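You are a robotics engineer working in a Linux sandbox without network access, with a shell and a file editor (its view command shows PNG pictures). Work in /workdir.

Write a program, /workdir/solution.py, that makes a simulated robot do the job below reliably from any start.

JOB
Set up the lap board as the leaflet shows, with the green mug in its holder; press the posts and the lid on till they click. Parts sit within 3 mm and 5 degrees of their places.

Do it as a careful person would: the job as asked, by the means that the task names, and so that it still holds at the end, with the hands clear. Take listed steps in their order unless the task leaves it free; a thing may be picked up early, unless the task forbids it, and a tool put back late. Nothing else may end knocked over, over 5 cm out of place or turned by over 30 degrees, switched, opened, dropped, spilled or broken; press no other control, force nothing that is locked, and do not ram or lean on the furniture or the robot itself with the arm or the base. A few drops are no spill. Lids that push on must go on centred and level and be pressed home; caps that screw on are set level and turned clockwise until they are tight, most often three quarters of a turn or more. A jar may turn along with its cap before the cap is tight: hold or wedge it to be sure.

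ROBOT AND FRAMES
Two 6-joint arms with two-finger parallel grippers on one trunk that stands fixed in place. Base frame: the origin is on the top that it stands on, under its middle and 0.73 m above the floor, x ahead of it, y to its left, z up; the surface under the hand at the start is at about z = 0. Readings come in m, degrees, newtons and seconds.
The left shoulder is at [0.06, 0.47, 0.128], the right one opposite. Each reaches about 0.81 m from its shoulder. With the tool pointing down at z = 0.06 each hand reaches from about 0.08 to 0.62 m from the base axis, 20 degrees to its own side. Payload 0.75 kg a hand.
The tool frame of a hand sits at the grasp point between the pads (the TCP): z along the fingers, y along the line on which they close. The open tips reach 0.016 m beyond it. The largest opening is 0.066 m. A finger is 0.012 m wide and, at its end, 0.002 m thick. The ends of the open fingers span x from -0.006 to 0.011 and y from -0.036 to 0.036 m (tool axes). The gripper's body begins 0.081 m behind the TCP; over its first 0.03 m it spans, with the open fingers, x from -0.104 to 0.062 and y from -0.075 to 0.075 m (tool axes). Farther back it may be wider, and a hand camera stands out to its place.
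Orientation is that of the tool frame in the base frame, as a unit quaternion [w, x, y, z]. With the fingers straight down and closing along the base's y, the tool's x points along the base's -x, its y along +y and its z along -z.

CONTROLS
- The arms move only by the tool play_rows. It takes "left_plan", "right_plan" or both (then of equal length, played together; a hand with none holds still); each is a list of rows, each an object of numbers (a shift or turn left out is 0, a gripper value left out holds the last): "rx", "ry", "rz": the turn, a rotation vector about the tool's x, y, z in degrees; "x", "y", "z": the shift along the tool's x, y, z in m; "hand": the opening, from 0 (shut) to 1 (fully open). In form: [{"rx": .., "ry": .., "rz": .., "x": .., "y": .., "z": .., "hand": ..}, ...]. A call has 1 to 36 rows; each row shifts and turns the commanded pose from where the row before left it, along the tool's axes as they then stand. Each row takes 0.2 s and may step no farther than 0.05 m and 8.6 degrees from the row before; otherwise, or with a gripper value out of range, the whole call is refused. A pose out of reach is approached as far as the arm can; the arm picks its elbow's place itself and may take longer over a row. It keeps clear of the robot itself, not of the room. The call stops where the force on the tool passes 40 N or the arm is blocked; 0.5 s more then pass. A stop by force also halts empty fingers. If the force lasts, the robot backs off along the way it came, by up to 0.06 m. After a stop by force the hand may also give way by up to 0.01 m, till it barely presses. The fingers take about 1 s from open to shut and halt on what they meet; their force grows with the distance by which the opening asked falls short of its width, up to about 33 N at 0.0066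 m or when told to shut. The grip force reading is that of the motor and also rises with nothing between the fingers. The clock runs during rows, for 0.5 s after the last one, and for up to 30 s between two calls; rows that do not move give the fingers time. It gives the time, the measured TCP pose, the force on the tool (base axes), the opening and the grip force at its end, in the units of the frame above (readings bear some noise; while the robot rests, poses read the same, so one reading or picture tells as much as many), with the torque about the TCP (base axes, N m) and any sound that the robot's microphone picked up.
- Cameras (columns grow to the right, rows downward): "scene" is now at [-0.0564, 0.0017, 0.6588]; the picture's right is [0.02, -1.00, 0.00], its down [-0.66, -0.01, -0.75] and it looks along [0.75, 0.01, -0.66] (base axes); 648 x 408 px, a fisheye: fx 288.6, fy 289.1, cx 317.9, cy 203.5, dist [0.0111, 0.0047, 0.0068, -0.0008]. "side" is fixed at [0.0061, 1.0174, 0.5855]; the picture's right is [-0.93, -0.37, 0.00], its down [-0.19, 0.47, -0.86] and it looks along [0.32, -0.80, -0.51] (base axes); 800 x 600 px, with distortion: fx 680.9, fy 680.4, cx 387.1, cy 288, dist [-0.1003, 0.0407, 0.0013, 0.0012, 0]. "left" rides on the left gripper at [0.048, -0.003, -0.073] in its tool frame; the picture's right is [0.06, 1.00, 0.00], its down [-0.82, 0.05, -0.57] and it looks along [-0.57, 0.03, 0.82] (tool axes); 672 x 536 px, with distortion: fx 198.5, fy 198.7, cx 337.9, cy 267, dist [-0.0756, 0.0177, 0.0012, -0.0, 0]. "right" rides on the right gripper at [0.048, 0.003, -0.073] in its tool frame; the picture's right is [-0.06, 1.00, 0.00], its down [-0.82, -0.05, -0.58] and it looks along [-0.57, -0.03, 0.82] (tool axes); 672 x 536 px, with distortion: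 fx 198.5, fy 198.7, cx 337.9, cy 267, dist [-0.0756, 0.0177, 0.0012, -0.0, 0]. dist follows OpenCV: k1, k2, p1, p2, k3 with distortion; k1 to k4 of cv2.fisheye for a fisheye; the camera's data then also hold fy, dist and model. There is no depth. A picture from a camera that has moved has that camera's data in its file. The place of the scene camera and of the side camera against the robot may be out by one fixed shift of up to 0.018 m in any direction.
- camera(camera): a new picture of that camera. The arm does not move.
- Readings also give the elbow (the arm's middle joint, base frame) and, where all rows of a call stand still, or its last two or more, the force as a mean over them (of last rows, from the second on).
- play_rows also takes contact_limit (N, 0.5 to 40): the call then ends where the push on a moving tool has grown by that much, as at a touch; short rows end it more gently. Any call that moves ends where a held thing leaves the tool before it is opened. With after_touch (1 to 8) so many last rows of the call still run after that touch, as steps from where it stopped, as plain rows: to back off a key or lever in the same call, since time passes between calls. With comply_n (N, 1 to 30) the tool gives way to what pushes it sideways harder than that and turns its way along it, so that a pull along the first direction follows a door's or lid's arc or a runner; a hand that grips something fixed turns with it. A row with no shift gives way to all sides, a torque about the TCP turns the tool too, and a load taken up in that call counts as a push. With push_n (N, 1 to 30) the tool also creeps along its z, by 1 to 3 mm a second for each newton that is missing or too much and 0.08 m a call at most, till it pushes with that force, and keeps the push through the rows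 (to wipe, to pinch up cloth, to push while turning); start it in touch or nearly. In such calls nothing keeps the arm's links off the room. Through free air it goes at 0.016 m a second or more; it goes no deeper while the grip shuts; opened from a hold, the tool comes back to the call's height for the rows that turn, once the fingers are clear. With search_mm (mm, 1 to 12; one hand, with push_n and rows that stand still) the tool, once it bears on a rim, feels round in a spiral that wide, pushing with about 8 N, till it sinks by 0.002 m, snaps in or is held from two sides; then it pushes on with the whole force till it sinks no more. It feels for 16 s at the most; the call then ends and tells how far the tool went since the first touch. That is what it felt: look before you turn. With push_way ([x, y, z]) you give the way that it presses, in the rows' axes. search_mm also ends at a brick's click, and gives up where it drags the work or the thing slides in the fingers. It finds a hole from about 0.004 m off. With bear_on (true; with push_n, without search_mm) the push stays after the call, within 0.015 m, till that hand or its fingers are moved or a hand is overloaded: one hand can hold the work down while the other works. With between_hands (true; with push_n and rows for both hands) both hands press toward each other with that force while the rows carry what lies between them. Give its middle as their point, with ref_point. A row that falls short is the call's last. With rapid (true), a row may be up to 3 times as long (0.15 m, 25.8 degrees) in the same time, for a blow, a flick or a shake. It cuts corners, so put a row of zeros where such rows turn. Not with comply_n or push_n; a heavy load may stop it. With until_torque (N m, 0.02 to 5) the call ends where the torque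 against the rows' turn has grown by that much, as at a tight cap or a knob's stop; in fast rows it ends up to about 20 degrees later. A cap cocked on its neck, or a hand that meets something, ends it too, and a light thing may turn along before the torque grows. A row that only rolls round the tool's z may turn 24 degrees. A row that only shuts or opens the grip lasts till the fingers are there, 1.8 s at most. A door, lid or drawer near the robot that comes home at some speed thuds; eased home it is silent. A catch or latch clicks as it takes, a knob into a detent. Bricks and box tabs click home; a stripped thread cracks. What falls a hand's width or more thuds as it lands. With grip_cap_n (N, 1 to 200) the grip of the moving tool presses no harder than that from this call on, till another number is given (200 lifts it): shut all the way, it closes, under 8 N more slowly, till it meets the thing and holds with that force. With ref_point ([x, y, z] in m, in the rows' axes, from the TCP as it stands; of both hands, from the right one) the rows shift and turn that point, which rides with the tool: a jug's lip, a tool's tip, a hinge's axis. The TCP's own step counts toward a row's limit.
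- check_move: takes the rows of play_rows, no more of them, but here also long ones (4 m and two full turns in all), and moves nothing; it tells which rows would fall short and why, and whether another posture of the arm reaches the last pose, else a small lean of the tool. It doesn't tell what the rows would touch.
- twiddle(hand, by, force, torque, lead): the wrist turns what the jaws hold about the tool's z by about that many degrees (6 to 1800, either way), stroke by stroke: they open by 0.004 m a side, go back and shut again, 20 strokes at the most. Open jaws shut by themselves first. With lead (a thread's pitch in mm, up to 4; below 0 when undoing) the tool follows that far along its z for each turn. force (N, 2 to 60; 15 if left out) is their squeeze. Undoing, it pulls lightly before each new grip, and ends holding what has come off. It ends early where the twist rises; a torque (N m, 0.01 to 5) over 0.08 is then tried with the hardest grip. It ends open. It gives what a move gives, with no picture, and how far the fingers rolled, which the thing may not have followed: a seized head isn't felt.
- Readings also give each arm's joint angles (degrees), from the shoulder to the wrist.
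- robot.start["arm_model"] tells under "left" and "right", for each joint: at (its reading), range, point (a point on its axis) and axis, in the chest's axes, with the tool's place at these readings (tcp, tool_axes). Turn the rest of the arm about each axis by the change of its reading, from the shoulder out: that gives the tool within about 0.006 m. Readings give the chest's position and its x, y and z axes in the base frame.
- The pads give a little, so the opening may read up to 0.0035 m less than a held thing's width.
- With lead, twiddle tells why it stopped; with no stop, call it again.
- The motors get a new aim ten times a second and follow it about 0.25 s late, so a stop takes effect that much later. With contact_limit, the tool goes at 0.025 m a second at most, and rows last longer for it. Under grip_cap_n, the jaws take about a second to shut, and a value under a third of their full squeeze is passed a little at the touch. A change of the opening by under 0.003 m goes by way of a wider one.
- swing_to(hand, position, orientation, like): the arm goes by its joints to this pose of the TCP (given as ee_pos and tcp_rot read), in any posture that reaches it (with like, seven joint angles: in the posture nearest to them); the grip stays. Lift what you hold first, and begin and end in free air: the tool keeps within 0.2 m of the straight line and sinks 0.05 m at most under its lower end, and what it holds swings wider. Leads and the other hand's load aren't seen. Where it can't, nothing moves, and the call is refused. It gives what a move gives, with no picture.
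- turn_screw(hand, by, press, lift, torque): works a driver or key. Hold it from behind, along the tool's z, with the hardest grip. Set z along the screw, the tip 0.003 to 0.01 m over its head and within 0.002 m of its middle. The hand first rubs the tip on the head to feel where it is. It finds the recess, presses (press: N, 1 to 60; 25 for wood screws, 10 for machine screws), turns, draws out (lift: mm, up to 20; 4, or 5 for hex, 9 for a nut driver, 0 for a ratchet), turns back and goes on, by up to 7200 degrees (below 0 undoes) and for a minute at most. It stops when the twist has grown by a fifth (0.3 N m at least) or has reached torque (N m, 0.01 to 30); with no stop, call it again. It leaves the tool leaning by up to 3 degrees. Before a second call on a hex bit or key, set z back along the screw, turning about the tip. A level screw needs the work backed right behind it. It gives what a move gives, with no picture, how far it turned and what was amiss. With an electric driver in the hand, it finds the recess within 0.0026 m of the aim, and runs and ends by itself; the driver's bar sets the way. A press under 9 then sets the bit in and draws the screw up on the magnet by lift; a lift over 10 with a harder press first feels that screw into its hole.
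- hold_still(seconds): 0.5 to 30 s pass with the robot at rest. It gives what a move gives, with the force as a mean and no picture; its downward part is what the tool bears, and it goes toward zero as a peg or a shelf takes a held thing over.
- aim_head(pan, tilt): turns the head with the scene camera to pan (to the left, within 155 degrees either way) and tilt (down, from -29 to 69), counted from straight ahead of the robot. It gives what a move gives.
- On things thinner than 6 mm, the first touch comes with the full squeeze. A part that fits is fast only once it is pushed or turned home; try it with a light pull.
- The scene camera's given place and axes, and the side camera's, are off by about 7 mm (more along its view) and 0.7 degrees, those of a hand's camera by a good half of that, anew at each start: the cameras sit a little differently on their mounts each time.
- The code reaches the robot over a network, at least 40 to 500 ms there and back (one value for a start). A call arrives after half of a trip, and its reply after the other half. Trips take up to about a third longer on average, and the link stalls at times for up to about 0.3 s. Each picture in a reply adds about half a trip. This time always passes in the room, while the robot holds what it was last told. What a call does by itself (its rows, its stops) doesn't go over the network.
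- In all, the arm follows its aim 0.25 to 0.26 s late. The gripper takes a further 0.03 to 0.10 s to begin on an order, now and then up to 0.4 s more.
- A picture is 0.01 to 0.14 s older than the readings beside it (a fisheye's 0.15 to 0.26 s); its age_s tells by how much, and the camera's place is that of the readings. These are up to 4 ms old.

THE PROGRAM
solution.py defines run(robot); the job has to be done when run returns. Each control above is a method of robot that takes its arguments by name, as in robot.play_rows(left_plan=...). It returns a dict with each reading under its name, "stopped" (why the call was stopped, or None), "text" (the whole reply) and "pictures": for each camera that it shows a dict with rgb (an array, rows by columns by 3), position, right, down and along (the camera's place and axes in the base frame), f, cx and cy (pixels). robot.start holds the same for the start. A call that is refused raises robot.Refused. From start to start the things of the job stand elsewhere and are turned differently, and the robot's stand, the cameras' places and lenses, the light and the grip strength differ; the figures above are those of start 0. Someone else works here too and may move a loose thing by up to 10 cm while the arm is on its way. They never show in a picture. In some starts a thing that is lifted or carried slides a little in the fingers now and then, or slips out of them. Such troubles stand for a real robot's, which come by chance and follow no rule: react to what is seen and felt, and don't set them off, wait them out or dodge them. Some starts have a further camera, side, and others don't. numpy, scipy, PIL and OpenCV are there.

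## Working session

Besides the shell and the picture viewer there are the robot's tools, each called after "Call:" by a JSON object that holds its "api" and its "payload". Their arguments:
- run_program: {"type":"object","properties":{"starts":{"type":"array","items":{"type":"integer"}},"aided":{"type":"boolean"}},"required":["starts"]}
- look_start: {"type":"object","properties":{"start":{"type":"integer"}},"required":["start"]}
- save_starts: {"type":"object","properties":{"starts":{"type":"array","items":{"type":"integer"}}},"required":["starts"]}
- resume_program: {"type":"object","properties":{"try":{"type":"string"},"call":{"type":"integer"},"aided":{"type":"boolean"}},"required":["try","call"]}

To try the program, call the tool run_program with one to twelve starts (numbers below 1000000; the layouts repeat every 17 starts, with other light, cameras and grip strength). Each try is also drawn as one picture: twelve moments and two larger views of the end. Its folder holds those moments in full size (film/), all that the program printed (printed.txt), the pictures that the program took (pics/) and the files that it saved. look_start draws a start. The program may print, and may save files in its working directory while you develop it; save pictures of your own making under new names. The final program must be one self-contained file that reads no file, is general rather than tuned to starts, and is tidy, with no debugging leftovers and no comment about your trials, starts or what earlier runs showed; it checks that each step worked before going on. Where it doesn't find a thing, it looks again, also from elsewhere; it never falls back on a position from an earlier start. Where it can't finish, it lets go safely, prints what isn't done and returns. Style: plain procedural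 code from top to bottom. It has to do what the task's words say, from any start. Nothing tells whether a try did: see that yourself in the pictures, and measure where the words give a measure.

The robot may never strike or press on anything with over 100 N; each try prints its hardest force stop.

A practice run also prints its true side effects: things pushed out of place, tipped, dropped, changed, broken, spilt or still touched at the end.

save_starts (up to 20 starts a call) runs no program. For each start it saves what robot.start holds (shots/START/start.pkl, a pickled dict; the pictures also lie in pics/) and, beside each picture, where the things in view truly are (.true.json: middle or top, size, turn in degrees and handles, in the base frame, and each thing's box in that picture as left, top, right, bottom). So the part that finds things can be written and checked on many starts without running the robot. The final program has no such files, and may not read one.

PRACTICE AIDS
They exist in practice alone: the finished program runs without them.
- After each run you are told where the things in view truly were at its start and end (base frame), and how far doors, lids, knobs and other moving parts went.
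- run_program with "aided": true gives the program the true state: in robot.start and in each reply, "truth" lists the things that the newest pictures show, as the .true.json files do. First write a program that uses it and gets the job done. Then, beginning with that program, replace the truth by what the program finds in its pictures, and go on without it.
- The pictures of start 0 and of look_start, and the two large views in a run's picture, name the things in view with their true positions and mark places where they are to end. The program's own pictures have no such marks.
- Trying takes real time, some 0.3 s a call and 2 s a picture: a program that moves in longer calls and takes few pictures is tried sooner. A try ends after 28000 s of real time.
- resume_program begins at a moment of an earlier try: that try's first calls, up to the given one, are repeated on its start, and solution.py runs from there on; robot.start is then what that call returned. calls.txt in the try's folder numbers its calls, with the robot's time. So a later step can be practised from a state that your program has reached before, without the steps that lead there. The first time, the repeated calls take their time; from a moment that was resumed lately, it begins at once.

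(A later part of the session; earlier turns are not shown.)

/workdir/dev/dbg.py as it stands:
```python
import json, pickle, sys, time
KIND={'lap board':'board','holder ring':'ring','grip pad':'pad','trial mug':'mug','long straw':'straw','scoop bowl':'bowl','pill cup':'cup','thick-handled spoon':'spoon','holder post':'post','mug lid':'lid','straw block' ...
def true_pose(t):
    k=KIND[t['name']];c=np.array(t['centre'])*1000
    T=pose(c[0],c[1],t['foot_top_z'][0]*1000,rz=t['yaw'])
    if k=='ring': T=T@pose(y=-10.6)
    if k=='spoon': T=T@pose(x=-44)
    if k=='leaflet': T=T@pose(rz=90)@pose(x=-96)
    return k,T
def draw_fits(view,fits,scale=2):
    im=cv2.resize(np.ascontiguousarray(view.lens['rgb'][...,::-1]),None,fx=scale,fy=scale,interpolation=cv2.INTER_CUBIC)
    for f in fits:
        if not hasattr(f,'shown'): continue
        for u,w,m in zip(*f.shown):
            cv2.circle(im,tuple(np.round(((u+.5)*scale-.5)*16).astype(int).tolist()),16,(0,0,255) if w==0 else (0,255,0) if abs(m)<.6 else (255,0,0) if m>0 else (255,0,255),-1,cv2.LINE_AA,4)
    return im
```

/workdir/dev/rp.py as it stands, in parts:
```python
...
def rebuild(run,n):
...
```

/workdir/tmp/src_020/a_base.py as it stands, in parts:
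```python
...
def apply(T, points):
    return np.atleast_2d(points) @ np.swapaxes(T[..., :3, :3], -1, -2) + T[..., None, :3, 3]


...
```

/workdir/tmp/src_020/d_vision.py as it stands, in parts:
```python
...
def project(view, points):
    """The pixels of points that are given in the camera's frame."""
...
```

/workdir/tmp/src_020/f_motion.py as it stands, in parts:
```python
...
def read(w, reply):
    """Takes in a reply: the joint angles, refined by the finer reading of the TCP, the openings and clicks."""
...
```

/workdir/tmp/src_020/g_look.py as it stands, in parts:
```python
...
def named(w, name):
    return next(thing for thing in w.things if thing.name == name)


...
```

```bash
cd /workdir && for r in 156 157; do grep -n "INJECTED DROP lid" runs/021_start$r/log.txt; n=$(grep -n "INJECTED DROP lid" runs/021_start$r/log.txt | cut -d: -f1); tail -n +$n runs/021_start$r/log.txt | grep "LOOK [lr]\|search lid\|fit lid\|plan \|TROUBLE pick" | cut -c1-165 | head -15; done; grep "LOOK [lr]\|search pad\|fit pad\|plan \|INJ" runs/021_start165/log.txt | awk -F'[][ ]' '$2>=66' | cut -c1-165| head -22 | grep -v "share 0.0"
```

```text
785:[343 518] INJECTED DROP lid [267. -78. 244.]
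[348 524] LOOK right v348
[348 524]   fit lid share 0.13 n 60 moved [ 0.2  2.7 -0.  -0.1  2.9  0.1] ERR [131.3 108.2 173.7] yaw 0.0 tilt 2.9/180 z [0.0, 0.031]
[348 524]   fit lid share 0.19 n 63 moved [ 1.   2.   2.4 -0.1  0.9 -0. ] ERR [132.2 108.4 171.5] yaw 0.0 tilt 0.9/180 z [0.0, 0.031]
[348 524]   fit lid share 0.21 n 67 moved [ 3.3 -1.7 10.4  0.3 -6.7  0. ] ERR [135.6 111.  159.7] yaw 0.0 tilt 6.8/180 z [0.0, 0.031]
[348 524]   fit lid share 0.29 n 76 moved [ 4.  -0.3  6.3  0.5  1.  -0.1] ERR [135.8 109.3 163.9] yaw 0.0 tilt 11.0/180 z [0.0, 0.031]
[348 524]   fit lid share 0.09 n 70 moved [-2.9  0.3  2.4 -0.1 -1.4 -0.1] ERR [130.  111.7 167.4] yaw 0.0 tilt 10.5/180 z [0.0, 0.031]
[348 524]   fit lid share 0.23 n 60 moved [ 5.9 -0.5  4.7  0.   8.1 -0. ] ERR [137.8 108.4 165.7] yaw 0.0 tilt 20.0/180 z [0.0, 0.031]
[348 524]   fit lid share 0.10 n 69 moved [ -0.2  -0.6   8.8  -0.1 -17.5   0.1] ERR [131.9 111.8 161.1] yaw 0.0 tilt 10.4/180 z [0.0, 0.031]
[348 524]   fit lid share 0.16 n 77 moved [ 2.8 -0.7  6.6  0.2 -7.4  0.2] ERR [133.6 110.9 155.6] yaw 0.0 tilt 7.5/180 z [0.0, 0.031]
[348 524]   fit lid share 0.46 n 89 moved [-3.6 -1.1  3.8  1.7 14.  -0. ] ERR [134.8 111.4 150.6] yaw 0.0 tilt 14.1/180 z [0.0, 0.031]
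[348 524]   fit lid share 0.28 n 57 moved [ -0.8   5.2   5.7   0.8 -11.1  -0.1] ERR [132.1 104.7 188. ] yaw 0.0 tilt 11.2/180 z [0.0, 0.031]
[355 537]   fit lid share 0.69 n 35 moved [-3.1 -0.6 -0.3  0.   0.  -0.5] ERR [132.4 108.8 146.2] yaw 0.0 tilt 0.0/180 z [0.0, 0.031]
[355 537]   search lid (False,) share 1.00 [ 207. -130.    0.    0.    0.    0.] n 61 ERR [ 3.7 -2.3 -0.5] yaw 0.0 tilt 0.0/180 z [0.0, 0.031] 0.3s
[355 537]   fit lid share 1.00 n 61 moved [-0.1  0.   2.5 -0.  -0.1  1.1] ERR [ 3.6 -2.3  2. ] yaw 0.0 tilt 0.1/180 z [0.0, 0.031]
[356 539]    plan right lid cost 8.4 tilt 5 [ 0.  0. 19.]
784:[335 590] INJECTED DROP lid [ 180. -128.  159.]
[340 598] LOOK right v340
[340 598]   fit lid share 0.05 n 96 moved [ 4.5 -0.4 -0.   0.   1.8 -0. ] ERR [ 22.4 184.6 152.8] yaw 0.0 tilt 1.5/7 z [0.015, 0.06]
[340 598]   fit lid share 0.16 n 94 moved [ 5.7 -0.8  2.5  0.  -4.1 -0. ] ERR [ 22.5 183.4 152.1] yaw 0.0 tilt 4.3/7 z [0.015, 0.06]
[340 598]   fit lid share 0.04 n 90 moved [-0.5  0.5  0.6 -0.  -1.9  0. ] ERR [ 22.8 190.  151.2] yaw 0.0 tilt 2.1/7 z [0.015, 0.06]
[340 598]   fit lid share 0.03 n 86 moved [-1.7  0.2  0.2 -0.  -2.  -0. ] ERR [ 23.6 191.8 151.9] yaw 0.0 tilt 14.2/7 z [0.015, 0.06]
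[340 598]   fit lid share 0.48 n 104 moved [ 6.1 -2.4 16.1  2.9 -1.  -1.1] ERR [ 24.9 184.6 134.8] yaw 0.0 tilt 11.2/7 z [0.015, 0.06]
[340 598]   fit lid share 0.01 n 73 moved [-2.6 -1.6  0.2  0.2 -4.2  0.1] ERR [ 25.9 193.7 152.6] yaw 0.0 tilt 32.4/7 z [0.015, 0.06]
[340 598]   fit lid share 0.15 n 87 moved [ 5.3 -4.4 15.9  1.3 -1.1 -0.8] ERR [ 26.4 183.8 135.6] yaw 0.0 tilt 26.7/7 z [0.015, 0.06]
[340 598]   fit lid share 0.09 n 98 moved [ 2.9  0.5  5.2  0.1 -3.4 -0. ] ERR [ 22.3 187.5 138. ] yaw 0.0 tilt 3.7/7 z [0.015, 0.06]
[340 598]   fit lid share 0.11 n 95 moved [ 2.6  0.6  3.7  0.  -3.9 -0.1] ERR [ 22.3 188.2 131.5] yaw 0.0 tilt 4.2/7 z [0.015, 0.06]
[340 598]   fit lid share 0.08 n 86 moved [  4.2  -0.2  -7.6   0.1 -21.   -0.1] ERR [ 20.5 177.5 181.2] yaw 0.0 tilt 21.2/7 z [0.015, 0.06]
[347 612]   fit lid share 0.79 n 66 moved [-0.7  0.4 -1.5 -0.   0.1  1.4] ERR [ 20.9 188.7 123. ] yaw 0.0 tilt 0.1/7 z [0.015, 0.06]
[347 612]   search lid (False,) share 1.00 [ 176. -127.   18.    0.    0.    0.] n 59 ERR [ 3.7 -4.4 -4.5] yaw 0.0 tilt 0.0/7 z [0.015, 0.06] 0.2s
[347 612]   fit lid share 1.00 n 59 moved [-0.  -0.   2.1 -0.  -0.1  0.9] ERR [ 3.6 -4.4 -2.4] yaw 0.0 tilt 0.1/7 z [0.015, 0.06]
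[348 615]    plan right lid cost 9.7 tilt 10 [ 0. -0. 19.]
[69 124] LOOK right v069
[69 124]   fit pad share 0.99 n 172 moved [-0.5 -0.4 -0.2  0.4  1.3 -0.7] ERR [ 0.3 -3.4  0.5] yaw 0.0 tilt 1.7/0 z [0.051, 0.063]
[69 124]   fit pad share 0.99 n 171 moved [-0.3 -0.4 -0.8  0.7  1.5 -0.4] ERR [ 0.2 -3.2  0.8] yaw 0.0 tilt 1.9/0 z [0.051, 0.063]
[70 127] INJECTED DROP pad [ 255. -135.   89.]
[75 135] LOOK right v075
[82 149]   search pad (False,) share 0.62 [ 290. -142.    0.    0.    0.    0.] n 29 ERR [ 12.2   2.4 -23.5] yaw 0.0 tilt 0.0/90 z [-0.01, 0.068] 0.2s
[82 149]   search pad (False,) share 0.62 [ 290. -142.    0.    0.    0.    0.] n 29 ERR [ 12.2   2.4 -23.5] yaw 0.0 tilt 0.0/90 z [-0.01, 0.068] 0.2s
[85 153] LOOK left v085
```

```bash
cd /workdir && awk -F'[][ ]' '$2>=348 && $2<=362' runs/021_start157/log.txt | grep "LOOK [lr]\| lid" | grep -v "PICK\|APPR" | cut -c1-165 | head -12; echo; awk -F'[][ ]' '$2>=356' runs/021_start156/log.txt | grep "LOOK [lr]\| lid" | grep -v "PICK\|APPR\|TROUBLE" | awk '$3=="LOOK" || $6>0.6 || $7>0.6' | cut -c1-150 | head -24; ls runs/021_start156/v[34]*.jpg | tail -22 | sed 's/.*\///' | tr '\n' ' '
```

```text
[348 615]    plan right lid cost 9.7 tilt 10 [ 0. -0. 19.]
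[351 620] LOOK right v351
[351 620]   fit lid share 0.61 n 123 moved [-1.6  0.7  2.2 -0.  -0.1 -1.2] ERR [ 2.1 -3.7 -2.3] yaw 0.0 tilt 0.1/7 z [0.015, 0.06]
[351 620]   fit lid share 0.43 n 63 moved [ 4.7 -0.8 -0.8 -0.   0.2 -0.5] ERR [ 26.2 187.4 123.7] yaw 0.0 tilt 0.2/7 z [0.015, 0.06]
[351 620]   search lid (False,) share 0.60 [ 174. -127.   18.    0.    0.    0.] n 126 ERR [ 2.1 -3.8 -4.5] yaw 0.0 tilt 0.0/7 z [0.015, 0.06] 0.5s
[351 620]   search lid (True,) share 0.68 [ 173. -128.   49. -180.    0.    0.] n 109 ERR [ 1.  -4.8 -4.5] yaw 0.0 tilt 180.0/7 z [0.015, 0.06] 1.9s
[351 620]   fit lid share 1.00 n 139 moved [ 2.   0.9 -8.1  1.  -7.  -1. ] ERR [  2.6  -3.9 -12.6] yaw 0.0 tilt 173.0/7 z [0.015, 0.06]
[351 620]   fit lid share 1.00 n 141 moved [ 0.  0. -0.  0. -0. -0.] ERR [  2.6  -3.9 -12.6] yaw 0.0 tilt 173.0/7 z [0.015, 0.06]
[351 620] TROUBLE approach the right arm cannot get at the lid
[351 620] TROUBLE pick the right arm cannot get at the lid
[357 634]   fit lid share 1.00 n 64 moved [ 0.2  0.3 -0.3  0.   0.   1. ] ERR [  2.8  -3.5 -12.9] yaw 0.0 tilt 173.0/7 z [0.015, 0.06]
[357 634] RELAY lid

[356 539]    plan right lid cost 8.4 tilt 5 [ 0.  0. 19.]
[359 545] LOOK right v359
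[359 545]   fit lid share 1.00 n 130 moved [-2.1  3.1 12.2  0.1 -0.1  0.3] ERR [ 1.6  0.8 11.7] yaw 0.0 tilt 0.2/180 z [0.0, 0.031]
[359 545]   fit lid share 0.38 n 122 moved [-0.2  0.3  0.8 -0.  -0.   0.2] ERR [1.4 1.  0.3] yaw 0.0 tilt 0.0/180 z [0.0, 0.031]
[363 549] LOOK right v363
[363 549]   fit lid share 0.18 n 102 moved [ 1.4  0.7 -0.6 -0.  -0.  -0.2] ERR [ 1.  -2.5 -1.1] yaw 0.0 tilt 0.0/180 z [0.0, 0.031]
[369 559]   fit lid share 1.00 n 58 moved [ 2.7 -0.8  2.1 -0.  -0.   1.6] 
[370 561]    plan right lid cost 9.0 tilt 5 [ 0.  0. 19.]
[373 567] LOOK right v373
[373 567]   fit lid share 1.00 n 127 moved [ 0.8  2.4 12.2 -0.  -0.2 -2.7] 
[373 567]   fit lid share 0.38 n 123 moved [ 0.3  0.2  0.9 -0.   0.   0. ] 
[378 572] LOOK right v378
[378 572]   fit lid share 0.44 n 104 moved [ 2.8  1.3 -0.  -0.   0.1  0. ] ERR [ 2.3 -1.5 -0.5] yaw 0.0 tilt 0.1/179 z [-0.001, 0.032]
[384 583]   fit lid share 1.00 n 60 moved [ 3.5 -0.1  2.9  0.  -0.  -0.7] 
[385 584]    plan right lid cost 9.2 tilt 5 [-0.  0. 19.]
[388 594] LOOK right v388
[388 594]   fit lid share 1.00 n 128 moved [ 0.9  2.5 12.7 -0.   0.2 -2. ] 
[388 594]   fit lid share 0.32 n 117 moved [ 1.2  2.2 -0.8  0.  -0.1  0.2] 
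[394 600] LOOK right v394
[394 600]   fit lid share 0.33 n 91 moved [ 1.8 -1.5  0.7 -0.  -0.  -0.3] ERR [ 1.2 -3.9  0.2] yaw 0.0 tilt 0.0/179 z [-0.001, 0.033]
[400 614]   fit lid share 1.00 n 59 moved [ 3.5 -0.8  2.8 -0.  -0.1 -0.6] ERR [ 2.8 -2.1  2.3] yaw 0.0 tilt 0.1/180 z [0.0, 0.031]
[401 616]    plan right lid cost 9.9 tilt 5 [ 0. -0. 19.]
[404 623] LOOK right v404
[404 623]   fit lid share 1.00 n 123 moved [ 0.9  2.3 12.5  0.1  0.  -0.5] ERR [ 0.2  1.  12. ] yaw 0.0 tilt 0.1/180 z [0.0, 0.031]
v363.jpg v369.jpg v373.jpg v378.jpg v384.jpg v388.jpg v394.jpg v400.jpg v404.jpg v411.jpg v417.jpg v421.jpg v425.jpg v431.jpg v435.jpg v439.jpg v445.jpg v449.jpg v456.jpg v462.jpg v467.jpg v472.jpg 
```

```bash
cd /workdir && python - <<'E'
exec(open('dev/rp.py').read())
ims=[]
for run,n in (('021_start157',351),('021_start156',359),('021_start156',363),('021_start156',435),('021_start156',449),('021_start156',456)):
    w,arm,view,v=rebuild(run,n); t=named(w,'lid'); c=project(view,apply(inv(view.T)@t.T,[0,0,12]))[0].astype(int); r=110 if arm else 40
    im=np.clip(view.image,0,255).astype(np.uint8); im=cv2.getRectSubPix(im,(2*r,2*r),tuple(map(float,c))); ims.append(cv2.resize(im,(400,400),interpolation=cv2.INTER_CUBIC))
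cv2.imwrite('tmp/a.png',np.vstack([np.hstack(ims[:3]),np.hstack(ims[3:])])[...,::-1])
E
```

```text
(no output)
```

View /workdir/tmp/a.png

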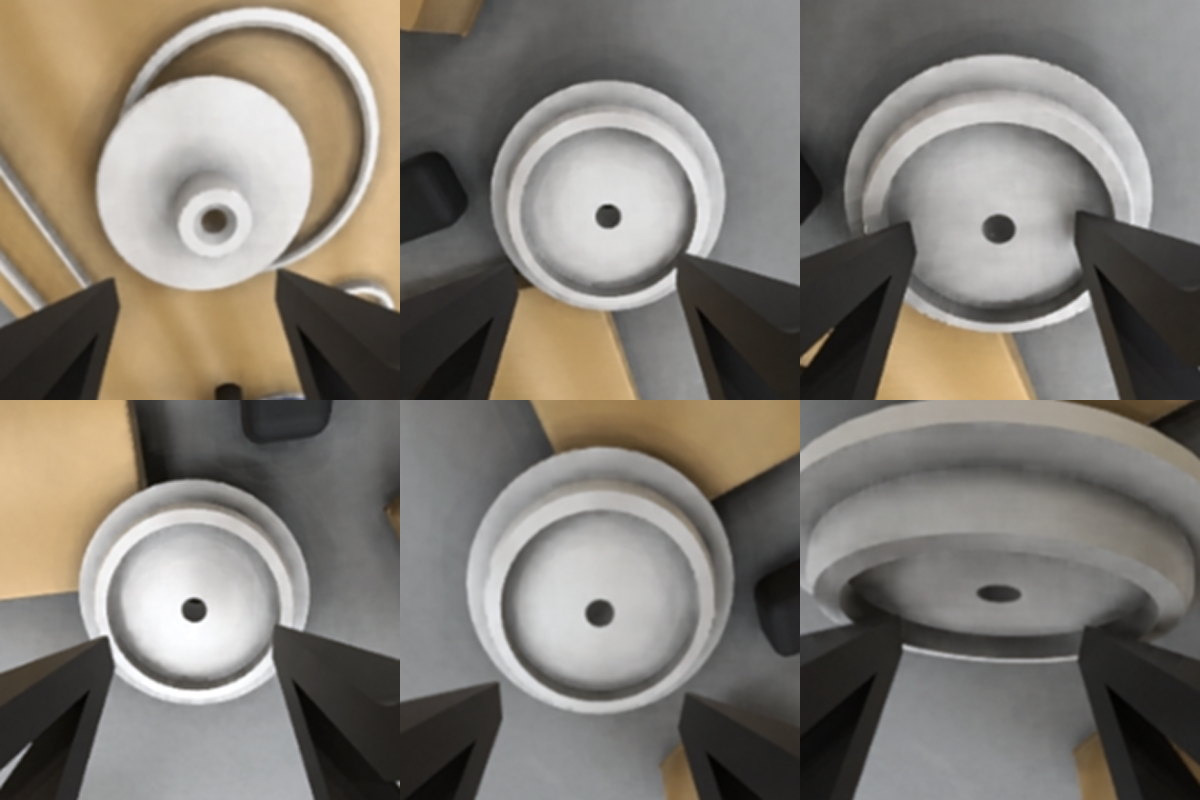

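```bash
cd /workdir && wc -l src/*.py && ls tmp | head -50 && ls runs | tail -15
```

```text
  136 src/a_base.py
   55 src/b_things.py
   84 src/c_arm.py
  251 src/d_vision.py
  188 src/e_plan.py
  122 src/f_motion.py
  255 src/g_look.py
  375 src/h_work.py
 1466 total
a.png
b.png
b1.py
b2.py
b3.py
body.pkl
c.png
c1.py
c2.py
c3.py
cal_a.pkl
cal_b.pkl
d.png
e.py
e1.py
e2.py
e3.py
e4.py
e5.py
final_015.py
fr.py
fr2.py
fr3.py
i1.py
k1.py
k1a.pkl
k1b.pkl
k2.py
k3.py
k4.py
l007.png
l009.png
l016.png
l029.png
m0.txt
m1.py
m1.txt
m2.py
m2.txt
m3.py
m5.txt
mock0
mock1
mock12
mock2
mock3
mock5
moves.pkl
o1.txt
o2.txt
020_start151
020_start152
020_start153
021_start154
021_start155
021_start156
021_start157
021_start158
021_start159
021_start160
021_start161
021_start162
021_start163
021_start164
021_start165
```

```bash
cd /workdir && cat src/a_base.py src/b_things.py
```

```text
"""Sets up the lap board: pad, posts, ring, mug, lid, straw, pill cup, bowl and spoon.

The scene camera finds the things. The hand cameras calibrate the arms on the board, and then
measure each part before it is gripped, in the fingers and in its place.
Lengths are in mm and angles in degrees, except in the robot's own calls.
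"""
from contextlib import suppress
from types import SimpleNamespace as Record

import cv2
import numpy as np
from numpy.linalg import inv, norm
from scipy.optimize import least_squares
from scipy.spatial.transform import Rotation


class Trouble(Exception):
    """A step did not go as it should."""


# ---------------------------------------------------------------- poses

def pose(x=0, y=0, z=0, rx=0, ry=0, rz=0):
    """The 4 x 4 pose with this shift and rotation vector; arrays give arrays of poses."""
    v = np.stack(np.broadcast_arrays(x, y, z, rx, ry, rz), -1).astype(float)
    T = np.tile(np.eye(4), v.shape[:-1] + (1, 1))
    turns = Rotation.from_rotvec(v[..., 3:].reshape(-1, 3), degrees=True)
    T[..., :3, :3] = turns.as_matrix().reshape(v.shape[:-1] + (3, 3))
    T[..., :3, 3] = v[..., :3]
    return T


def unpose(T):
    """The shift and the rotation vector of a pose."""
    return np.concatenate([T[..., :3, 3], Rotation.from_matrix(T[..., :3, :3]).as_rotvec(degrees=True)], -1)


def apply(T, points):
    return np.atleast_2d(points) @ np.swapaxes(T[..., :3, :3], -1, -2) + T[..., None, :3, 3]


def unit(v):
    return v / (norm(v, axis=-1, keepdims=True) + 1e-12)


def dot(a, b):
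    return (a * b).sum(-1)


def angle(a, b):
    return np.degrees(np.arccos(np.clip(dot(a, b), -1, 1)))


def ramp(value, zero, one):
    return np.clip((value - zero) / (one - zero), 0, 1)


# ---------------------------------------------------------------- shapes

# Colours as hue, its tolerance, and the least and most saturation.
HUES = dict(wood=(36, 9, 0.2, 0.62), yellow=(46, 7, 0.56, 1), orange=(22, 9, 0.52, 1), red=(1, 10, 0.3, 1),
            blue=(220, 15, 0.35, 1), green=(115, 35, 0.11, 0.7), pink=(333, 14, 0.18, 0.7))
RGB = dict(table=(130, 130, 130), unseen=(100, 100, 100), steel=(170, 170, 170), white=(225, 225, 225),
           black=(36, 36, 36), wood=(205, 170, 115), yellow=(205, 170, 35), orange=(200, 90, 20),
           red=(160, 28, 25), blue=(35, 75, 160), green=(120, 165, 120), pink=(190, 100, 135))
COLOUR = Record(**{name: i for i, name in enumerate(RGB)})
PALETTE = np.array(list(RGB.values()), float)


def swept(colours, profile, at=(0, 0), half=(0, 0), n=64):
    """A profile of (radius, height) swept round a point or, with half, round a rectangle."""
    r, z = np.array(profile, float).T
    if half[0]:
        a = np.radians(np.add.outer([0, 90, 180, 270], np.linspace(0, 90, n // 4))).ravel()
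    else:
        a = np.arange(n) * 2 * np.pi / n
    corners = np.repeat([[1, 1], [-1, 1], [-1, -1], [1, -1]], n // 4, 0) * half
    xy = (corners[:, None] * (r > 0)[:, None] + np.c_[np.cos(a), np.sin(a)][:, None] * r[:, None]) + at
    return colours, np.dstack([xy, np.tile(z, (n, 1))])


def solid(colour, profile, **where):
    return swept(colour, [(0, profile[0][1])] + profile + [(0, profile[-1][1])], **where)


def hoop(colours, profile, **where):
    return swept(colours, profile[-1:] + profile + profile[:1], **where)


def mesh(*pieces):
    """Corners, four-sided faces, and edges (two corners and two faces each) of swept pieces."""
    corners, faces, edges, colours, piece = [], [], [], [], []
    for k, (names, grid) in enumerate(pieces):
        n, m = grid.shape[:2]
        v = sum(map(len, corners)) + np.arange(n * m).reshape(n, m)
        f = sum(map(len, faces)) + np.arange(n * (m - 1)).reshape(n, m - 1)
        w = np.roll(v, -1, 0)
        corners.append(grid.reshape(-1, 3))
        faces.append(np.stack([v[:, :-1], w[:, :-1], w[:, 1:], v[:, 1:]], -1).reshape(-1, 4))
        edges.append(np.stack([v[:, :-1], v[:, 1:], f, np.roll(f, 1, 0)], -1).reshape(-1, 4))
        edges.append(np.stack([v[:, 1:-1], w[:, 1:-1], f[:, :-1], f[:, 1:]], -1).reshape(-1, 4))
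        colours.append(np.resize([getattr(COLOUR, name) for name in names.split()], f.size))
        piece.append(np.full(f.size, k))
    return Record(corners=np.vstack(corners), faces=np.vstack(faces), edges=np.vstack(edges),
                  colours=np.concatenate(colours), piece=np.concatenate(piece))


def spread_points(shape, count, colour=None):
    """Points spread evenly over a mesh's faces of one colour; the first is the most central."""
    faces = shape.faces if colour is None else shape.faces[shape.colours == colour]
    quads = shape.corners[faces]
    s, t = np.meshgrid(np.linspace(0, 1, 3), np.linspace(0, 1, 17))
    shares = np.stack([(1 - s) * (1 - t), s * (1 - t), s * t, (1 - s) * t], -1).reshape(-1, 4)
    points = (shares @ quads).reshape(-1, 3)
    chosen = [norm(points - (points.min(0) + points.max(0)) / 2, axis=1).argmin()]
    far = np.full(len(points), np.inf)
    while len(chosen) < count:
        far = np.minimum(far, norm(points - points[chosen[-1]], axis=1))
        chosen.append(far.argmax())
    return points[chosen]


def fingers(opening):
    """The two fingers in the tool's frame: their ends exactly, the rest generously."""
    pieces = []
    for side in (1, -1):
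        for colour, cuts in (('black', [(-45, -21.1, 21.4, 4.9, 26), (16, -1.6, 8.4, 0, 1.8)]),
                             ('unseen', [(-80, -20, 22, 4, 45), (-42, -22, 22, 4.2, 46), (-22, -9, 17, 4, 42),
                                         (-12, -6, 13, 4, 14)])):
            grid = np.array([[(x0, y0, z), (x1, y0, z), (x1, y1, z), (x0, y1, z)] for z, x0, x1, y0, y1 in cuts])
            ends = np.tile(grid.mean(1, keepdims=True), (1, 4, 1))
            grid = np.concatenate([ends[:1], grid, ends[-1:]]).swapaxes(0, 1)
            pieces.append((colour, ((grid + [0, opening / 2, 0]) * [1, side, 1])[::side]))
    return mesh(*pieces)


# ---------------------------------------------------------------- the things

TOP = 18
HOLDER, CUP_RIM, BOWL_RIM, SLOT = (98, 12), (-2, 70), (-100, 35), (-105, -72)
LUGS = [(57 * np.cos(a), 57 * np.sin(a)) for a in np.radians([90, 210, 330])]
STUDS = np.add(HOLDER, LUGS)


def rim(at, inner, outer, height):
    top = TOP + height
    profile = [(outer, TOP), (outer, top - 0.6), (outer - 0.6, top), (inner + 1.75, top), (inner, top - 1.75),
               (inner, TOP)]
    return hoop('unseen unseen white white white unseen unseen', profile, at=at)


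def kind(colour, pieces, bulk, period=0, lying=()):
    """A kind of thing. Its bulk is a list of rounded boxes: x, y, half length, half width, radius, foot, top.
    It looks the same when turned by period (0: by any angle), and may lie tipped by the angles in lying."""
    shape, colour = mesh(*pieces), getattr(COLOUR, colour)
    return Record(colour=colour, shape=shape, bulk=np.array(bulk, float), period=period, lying=lying,
                  marks=spread_points(shape, 48, colour), skin=spread_points(shape, 70))


KINDS = dict(
    leaflet=kind('white', [('white', apply(pose(ry=28), solid('white', [(0.5, 0), (0.5, 303)],
                                                               half=(1, 211), n=8)[1]))],
                 [(100 + z / 4, 0, 98 - z / 4, 210, 3, 0, z + 8) for z in range(5, 270, 15)], period=360),
    board=kind('wood', [solid('wood', [(25, 3), (25, TOP)], half=(155, 85), n=32),
                        rim(BOWL_RIM, 46.5, 51, 8), rim(CUP_RIM, 17.35, 21.8, 9), rim(HOLDER, 30.3, 34.7, 5),
                        hoop('unseen unseen white unseen unseen', [(2.3, TOP), (2.3, 25.8), (0.1, 25.8), (0.1, TOP)],
                             at=SLOT, half=(52.4, 15.05), n=8)],
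               [(0, 0, 155, 85, 25, 0, TOP)], period=360),
    block=kind('wood', [solid('wood', [(2, 0), (2, 45)], half=(24, 24), n=12)], [(0, 0, 24, 24, 2, 0, 45)], period=90),
    bowl=kind('red', [solid('red', [(42.5, 0), (56, 45.6)])],
              [(0, 0, 0, 0, 50, 0, 23), (0, 0, 0, 0, 56, 23, 46)], lying=[180]),
    mug=kind('green', [solid('green', [(31.5, 0), (41, 125)])],
             [(0, 0, 0, 0, 36, 0, 60), (0, 0, 0, 0, 41, 60, 125)], lying=[85.6, 180]),
    ring=kind('yellow', [hoop('yellow', [(47.3, 0), (47.3, 16), (40, 16), (38, 14), (38, 2), (40, 0)])]
              + [solid('yellow', [(11.4, 0), (11.4, 16)], at=at, n=32) for at in LUGS],
              [(0, 0, 0, 0, 48, 0, 16)] + [(*at, 0, 0, 12, 0, 16) for at in LUGS], period=120),
    pad=kind('blue', [solid('blue', [(29, 0), (29, 11)])], [(0, 0, 0, 0, 29, 0, 11)]),
    cup=kind('orange', [solid('orange', [(15, 0), (19.9, 38)])], [(0, 0, 0, 0, 20, 0, 38)], lying=[82.6, 180]),
    straw=kind('pink', [solid('pink', [(3.85, 0), (3.85, 190)], n=24)], [(0, 0, 0, 0, 5, 0, 190)], lying=[90]),
    lid=kind('white', [solid('white', [(33, 0), (38, 7), (42.3, 7), (42.3, 10), (12, 10), (12, 31)])],
             [(0, 0, 0, 0, 43, 0, 10), (0, 0, 0, 0, 12, 0, 31)], lying=[180, 145]),
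    spoon=kind('black', [solid('black', [(0.1, 0), (2.8, 1.2), (4, 4), (4, 20), (2.8, 22.8), (0.1, 24)],
                               half=(45.5, 8.8), n=16),
                         solid('steel', [(0.5, 13.5), (0.5, 15.5)], at=(70, 0), half=(20, 3.8), n=8),
                         ('steel', solid('steel', [(9, 7), (18, 14.5)], n=24)[1] * [1.4, 1, 1] + [112, 0, 0])],
               [(0, 0, 46, 9, 4, 0, 25), (95, 0, 27, 0, 18, 0, 16)], period=360),
    post=kind('black', [solid('black', [(9.8, 0), (9.8, 56), (8, 58)], n=32),
                        solid('steel', [(4, 58), (4, 74), (2.5, 79)], n=12)],
              [(0, 0, 0, 0, 10, 0, 58), (0, 0, 0, 0, 5, 0, 79)], lying=[90]))
```

```bash
cd /workdir && cat src/g_look.py
```

```text
# ---------------------------------------------------------------- finding things

NOWHERE = pose(-9000, 0, -9000)
IN_BLOCK = pose(z=5)


def camera_pose(picture):
    turn = Rotation.from_matrix(np.transpose([picture['right'], picture['down'], picture['along']]))
    return pose(*np.multiply(picture['position'], 1000), *turn.as_rotvec(degrees=True))


def look(w, arm=None):
    """A view from an arm's camera, or from the scene camera."""
    read(w, w.robot.hold_still(seconds=0.5))
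    name = arm.name if arm else 'scene'
    picture = w.robot.camera(camera=name)['pictures'][name]
    balls = [arm_balls(other, joints(other), other.opening) for other in w.arms if other is not arm]
    balls = [np.concatenate(each) for each in zip(*balls)]
    T = tool(arm) @ arm.mount if arm else camera_pose(picture) @ w.scene_error
    return make_view(picture, w.robot.start['pictures'][name], T, balls, arm)


def fit_thing(w, view, thing, T, about, spread, reach):
    others = [(other.kind.shape, other.T) for other in w.things if other is not thing]
    if view.arm:
        others.append((fingers(view.arm.opening), tool(view.arm)))
    return fit_outline(view, thing.kind.shape, T, others, about, spread, reach)


def fit_resting(w, view, thing, T, point=(0, 0, 0), doubt=10):
    """Fits a thing that rests within about doubt of the pose T, truest at the given point of it.
    It keeps its tilt and its height; the fit's rise tells how much higher it seemed to be."""
    about = pose(*apply(T, point)[0])
    far = norm(about[:3, 3] - view.T[:3, 3])
    reach = np.clip(doubt * (4 if thing.name in ('board', 'leaflet') else 1) * view.lens['f'] / far, 5, 18)
    tilt = 1 if thing.name == 'straw' else 0.3
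    fit = fit_thing(w, view, thing, T, about, [doubt, doubt, 0.6 + far / 250, tilt, tilt, doubt], reach)
    x, y, fit.rise, _, _, yaw = unpose(inv(about) @ fit.T @ inv(T) @ about)
    fit.T = about @ pose(x, y, rz=yaw if thing.kind.period or T[2, 2] < 0.99 else 0) @ inv(about) @ T
    return fit


def shift(w, thing, T):
    """Notes a thing's new pose, and takes along what stands on it."""
    for other in w.things:
        if other.on is thing:
            shift(w, other, T @ inv(thing.T) @ other.T)
    thing.T = T


def named(w, name):
    return next(thing for thing in w.things if thing.name == name)


def apart(A, B):
    """How far two poses lie apart, seen from above."""
    return norm(A[:2, 3] - B[:2, 3])


def end_for_end(thing, T):
    """The pose T turned half round the middle of the thing's main colour, which looks much the same."""
    middle = pose(*apply(T, (thing.kind.marks.min(0) + thing.kind.marks.max(0)) / 2)[0])
    return middle @ pose(rz=180) @ inv(middle) @ T


def mistaken(thing, T, other):
    """Tells whether a thing at the pose T would lie largely inside another one of its colour."""
    gaps = box_gaps(apply(inv(other.T) @ T, thing.kind.marks), other.kind.bulk)
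    return other.kind.colour == thing.kind.colour and np.median(gaps) < 2


def search(w, view, thing, lying):
    """Fits of a thing, upright or lying, wherever a view shows its colour and no other thing accounts for it."""
    if thing.name == 'straw' and not lying:
        fit = fit_resting(w, view, thing, named(w, 'block').T @ IN_BLOCK)
        fit.T = named(w, 'block').T @ IN_BLOCK
        return [fit]
    taken, spots = view.robot.copy(), TABLE.copy()
    if view.arm:
        for corners in np.split(fingers(view.arm.opening).corners, 2):
            paint(view, taken, apply(tool(view.arm), corners))
    for other in w.things:
        if other is not thing and (other.name == 'leaflet' or other.kind.colour == thing.kind.colour):
            paint(view, taken, apply(other.T, other.kind.shape.corners))
        elif other is not thing and other.name in ('board', 'block'):
            spots[box_gaps(apply(inv(other.T), TABLE + [0, 0, 9]), other.kind.bulk) < 0, 2] = other.kind.bulk[0, 6]
    poses = stances(thing.kind, lying)
    found = sightings(view, thing.kind, poses[:3] + poses[-2:] if thing.name == 'leaflet' else poses, spots, taken)
    if lying or thing.name in ('board', 'spoon'):
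        found += [end_for_end(thing, T) for T in found]
    fits = [fit_resting(w, view, thing, T, thing.kind.marks.mean(0)) for T in found]
    return [fit for fit in fits if not any(mistaken(thing, fit.T, other) for other in w.things if other is not thing)]


def locate(w, view, thing, point=(0, 0, 0), least=0.7):
    """A thing's pose in a view, be it where it was or elsewhere; None if the view doesn't show it."""
    fits = [fit_resting(w, view, thing, thing.T, point)]
    if fits[0].share < 0.75:
        fits += [fit_resting(w, view, thing, thing.goal, point)] + search(w, view, thing, False)
        if thing.kind.lying and max(fit.share for fit in fits) < (0.7 if thing.goal is NOWHERE else 0.93):
            fits += search(w, view, thing, True)
    best = max(fits, key=score)
    if thing.name == 'spoon' or thing.name == 'post' and fallen(best.T):
        turned = fit_resting(w, view, thing, end_for_end(thing, best.T), point)
        best = turned if turned.glint > best.glint and turned.share > least else best
    if view.arm and 0.3 < best.share < 0.8 and thing.name in PARTS:
        askew = fit_thing(w, view, thing, best.T, pose(*apply(best.T, point)[0]), [8] * 6, 18)
        best = askew if askew.score > best.score + 0.15 else best
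    return best.T if best.share > least else None


def track(w, view, thing, point=(0, 0, 0), doubt=3):
    """Measures a thing anew in a hand's view, and tells whether it is still there, as far as that shows.
    Things rest at known heights, so a height that seems to be off is put down to the arm."""
    fit = fit_resting(w, view, thing, thing.T, point, doubt)
    if fit.share > 0.7 and fit.count > 20:
        shift(w, thing, fit.T)
        view.T, view.arm.stand = pose(z=-fit.rise) @ [view.T, view.arm.stand]
    return fit.share > 0.4 or fit.count < 25


def track_base(w, view, base, point):
    """Measures the board, and what stands on it as a base, near a point of the base."""
    board = named(w, 'board')
    if base.on:
        track(w, view, board, apply(inv(board.T) @ base.T, point) * [1, 1, 0])
    if not track(w, view, base, point):
        raise Trouble('the %s is not where it was' % base.name)


def survey(w):
    """Follows up with the scene camera whatever is missing or has been moved.
    Missing things get a second turn, by when it is known what stands before them."""
    view = look(w)
    for thing in w.things + [thing for thing in w.things if thing.T is NOWHERE]:
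        fit = fit_resting(w, view, thing, thing.T)
        if thing.T is NOWHERE or fit.count > 20 and fit.share < (0.3 if thing.on else 0.6):
            T = locate(w, view, thing, least=0.85 if thing.on else 0.7)
            if T is not None and apart(T, thing.T if thing.on else thing.missed) > 20:
                shift(w, thing, T)
                thing.on = None
        elif fit.share > 0.7 and not thing.on and apart(fit.T, thing.T) > 8 and thing.name != 'straw':
            shift(w, thing, fit.T)


def hunt(w, thing):
    """Looks for a missing thing with the hand cameras, from all over the table."""
    for least in (0.7, 0.5):
        for arm in w.arms:
            for waist in (35, -10, -50, -85):
                travel(w, arm, np.array([waist * SIDES[arm.name], 0, 70, 0, 95, 0]))
                T = locate(w, look(w, arm), thing, least=least)
                if T is not None:
                    shift(w, thing, T)
                    park(w, arm)
                    return
            park(w, arm)
    raise Trouble('the %s is nowhere to be seen' % thing.name)


# ---------------------------------------------------------------- calibration

def viewpoints(w, arm, count):
    """Joint angles from which the hand camera sees the whole board, as unlike each other as may be."""
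    middle = named(w, 'board').T[:3, 3]
    x, y, _ = middle - shoulder(arm)
    aside, tilt, roll, far = np.reshape(np.meshgrid([0, -15, 15, -30, 30], [30, 0, 15, 45], [0, -60, 60],
                                                    [220, 180, 260]), (4, -1))
    q = solve_joints(arm, pose(*middle, rz=np.degrees(np.arctan2(y, x))) @ pose(rx=aside) @ pose(ry=180 - tilt)
                     @ pose(z=-far, rz=roll))
    q = q[(leeway(arm, q) > 5) & (clearance(w, arm, q, 66) > 70)]
    if len(q) < count:
        raise Trouble('there is no room to look at the board')
    chosen = [q[0]]
    while len(chosen) < count:
        chosen.append(q[norm((q[:, None] - chosen) * [1, 1, 1, 1, 1, 0.5], axis=-1).min(1).argmax()])
    return chosen[:1] + sorted(chosen[1:], key=lambda q: q[5])


def measurement(view, fit, about):
    """A fitted pose in the camera's frame, with the weights for its errors."""
    doubt = 4 * inv(fit.firmness)[:6, :6] + np.diag([0.28, 0.28, 0.28, 0.14, 0.14, 0.14]) ** 2
    return Record(T=inv(view.T) @ fit.T @ about, weights=inv(np.linalg.cholesky(doubt)))


def measure_board(w, view):
    """The board's pose in a view whose own pose may be well off."""
    board = named(w, 'board')
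    fit = fit_thing(w, view, board, board.T, board.T, [30, 30, 15, 5, 5, 8], 45 if view.arm else 13)
    if fit.share < 0.75:
        fit = max([fit_thing(w, view, board, board.T @ pose(x, y), board.T, [30, 30, 15, 5, 5, 8], 24)
                   for x in (-30, 0, 30) for y in (-30, 0, 30)], key=score)
    fit = fit_thing(w, view, board, fit.T, fit.T, [30, 30, 30, 8, 8, 8], 4)
    return measurement(view, fit, pose()) if fit.share > 0.75 else None


def measure_fingers(view):
    """The pose of the point between the open fingers in the hand camera's frame."""
    T = tool(view.arm)
    fit = fit_outline(view, fingers(view.arm.opening), T, [], T @ pose(*PINCH), [6, 6, 6, 1, 1, 1], 18)
    return measurement(view, fit, pose(*PINCH)) if fit.share > 0.75 else None


def adjust(w, shots):
    """Finds the joints' offsets, the arms' stands, the cameras' mounts and the board's pose that explain the
    shots best. Tells the worst error that is left, in standard deviations."""
    board = named(w, 'board')
    level = pose(*unpose(board.T) * [1, 1, 0, 0, 0, 1])
    spread = np.array([[1.5, 0.6, 0.8, 4, 2, 5], [4, 4, 4, 0.4, 0.4, 0.4], [6, 4, 1, 0.4, 0.4, 0]] * 2
                      + [[12, 12, 12, 0.7, 0.7, 0.7], [99, 99, 0.3, 0.02, 0.02, 20]])

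    def errors(x):
        rows = x.reshape(8, 6) * spread
        for arm, (offsets, mount, stand) in zip(w.arms, (rows[:3], rows[3:6])):
            arm.offsets, arm.mount = offsets, pose(*mount) @ arm.given_mount
            arm.stand = pose(*shoulder(arm)) @ pose(*stand) @ pose(*-shoulder(arm))
        w.scene_error, board.T = pose(*rows[6]), level @ pose(*rows[7])
        misses = [x]
        for arm, reading, target, seen in shots:
            camera = tool(arm, reading + arm.offsets) @ arm.mount if arm else reading @ w.scene_error
            expected = inv(arm.mount) @ pose(*PINCH) if target == 'fingers' else inv(camera) @ board.T
            misses.append(seen.weights @ unpose(inv(seen.T) @ expected))
        return np.concatenate(misses)

    misses = errors(least_squares(errors, np.zeros(48), method='lm', xtol=1e-4, ftol=1e-4).x)
    board.T = pose(*unpose(board.T) * [1, 1, 0, 0, 0, 1])
    return abs(misses).max()


def calibrate(w):
    """Looks at the board with all cameras to learn where the arms and the cameras truly are."""
    if named(w, 'board').T is NOWHERE:
        hunt(w, named(w, 'board'))
    view = look(w)
    shots = [(None, camera_pose(view.lens), 'board', measure_board(w, view))]
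    for arm in w.arms:
        for q in viewpoints(w, arm, 6):
            travel(w, arm, q)
            view = look(w, arm)
            shots += [(arm, arm.reading, 'board', measure_board(w, view)),
                      (arm, arm.reading, 'fingers', measure_fingers(view))]
            shots = [shot for shot in shots if shot[3]]
            if adjust(w, shots) > 8:
                adjust(w, [])
                raise Trouble('the views of the board disagree')
        targets = [target for by, _, target, _ in shots if by is arm]
        if targets.count('board') < 4 or 'fingers' not in targets:
            raise Trouble('the %s camera did not see the board well' % arm.name)
        park(w, arm)
    for thing in w.things:
        if thing.name not in ('board', 'leaflet'):
            thing.T = NOWHERE
    w.calibrated = True
```

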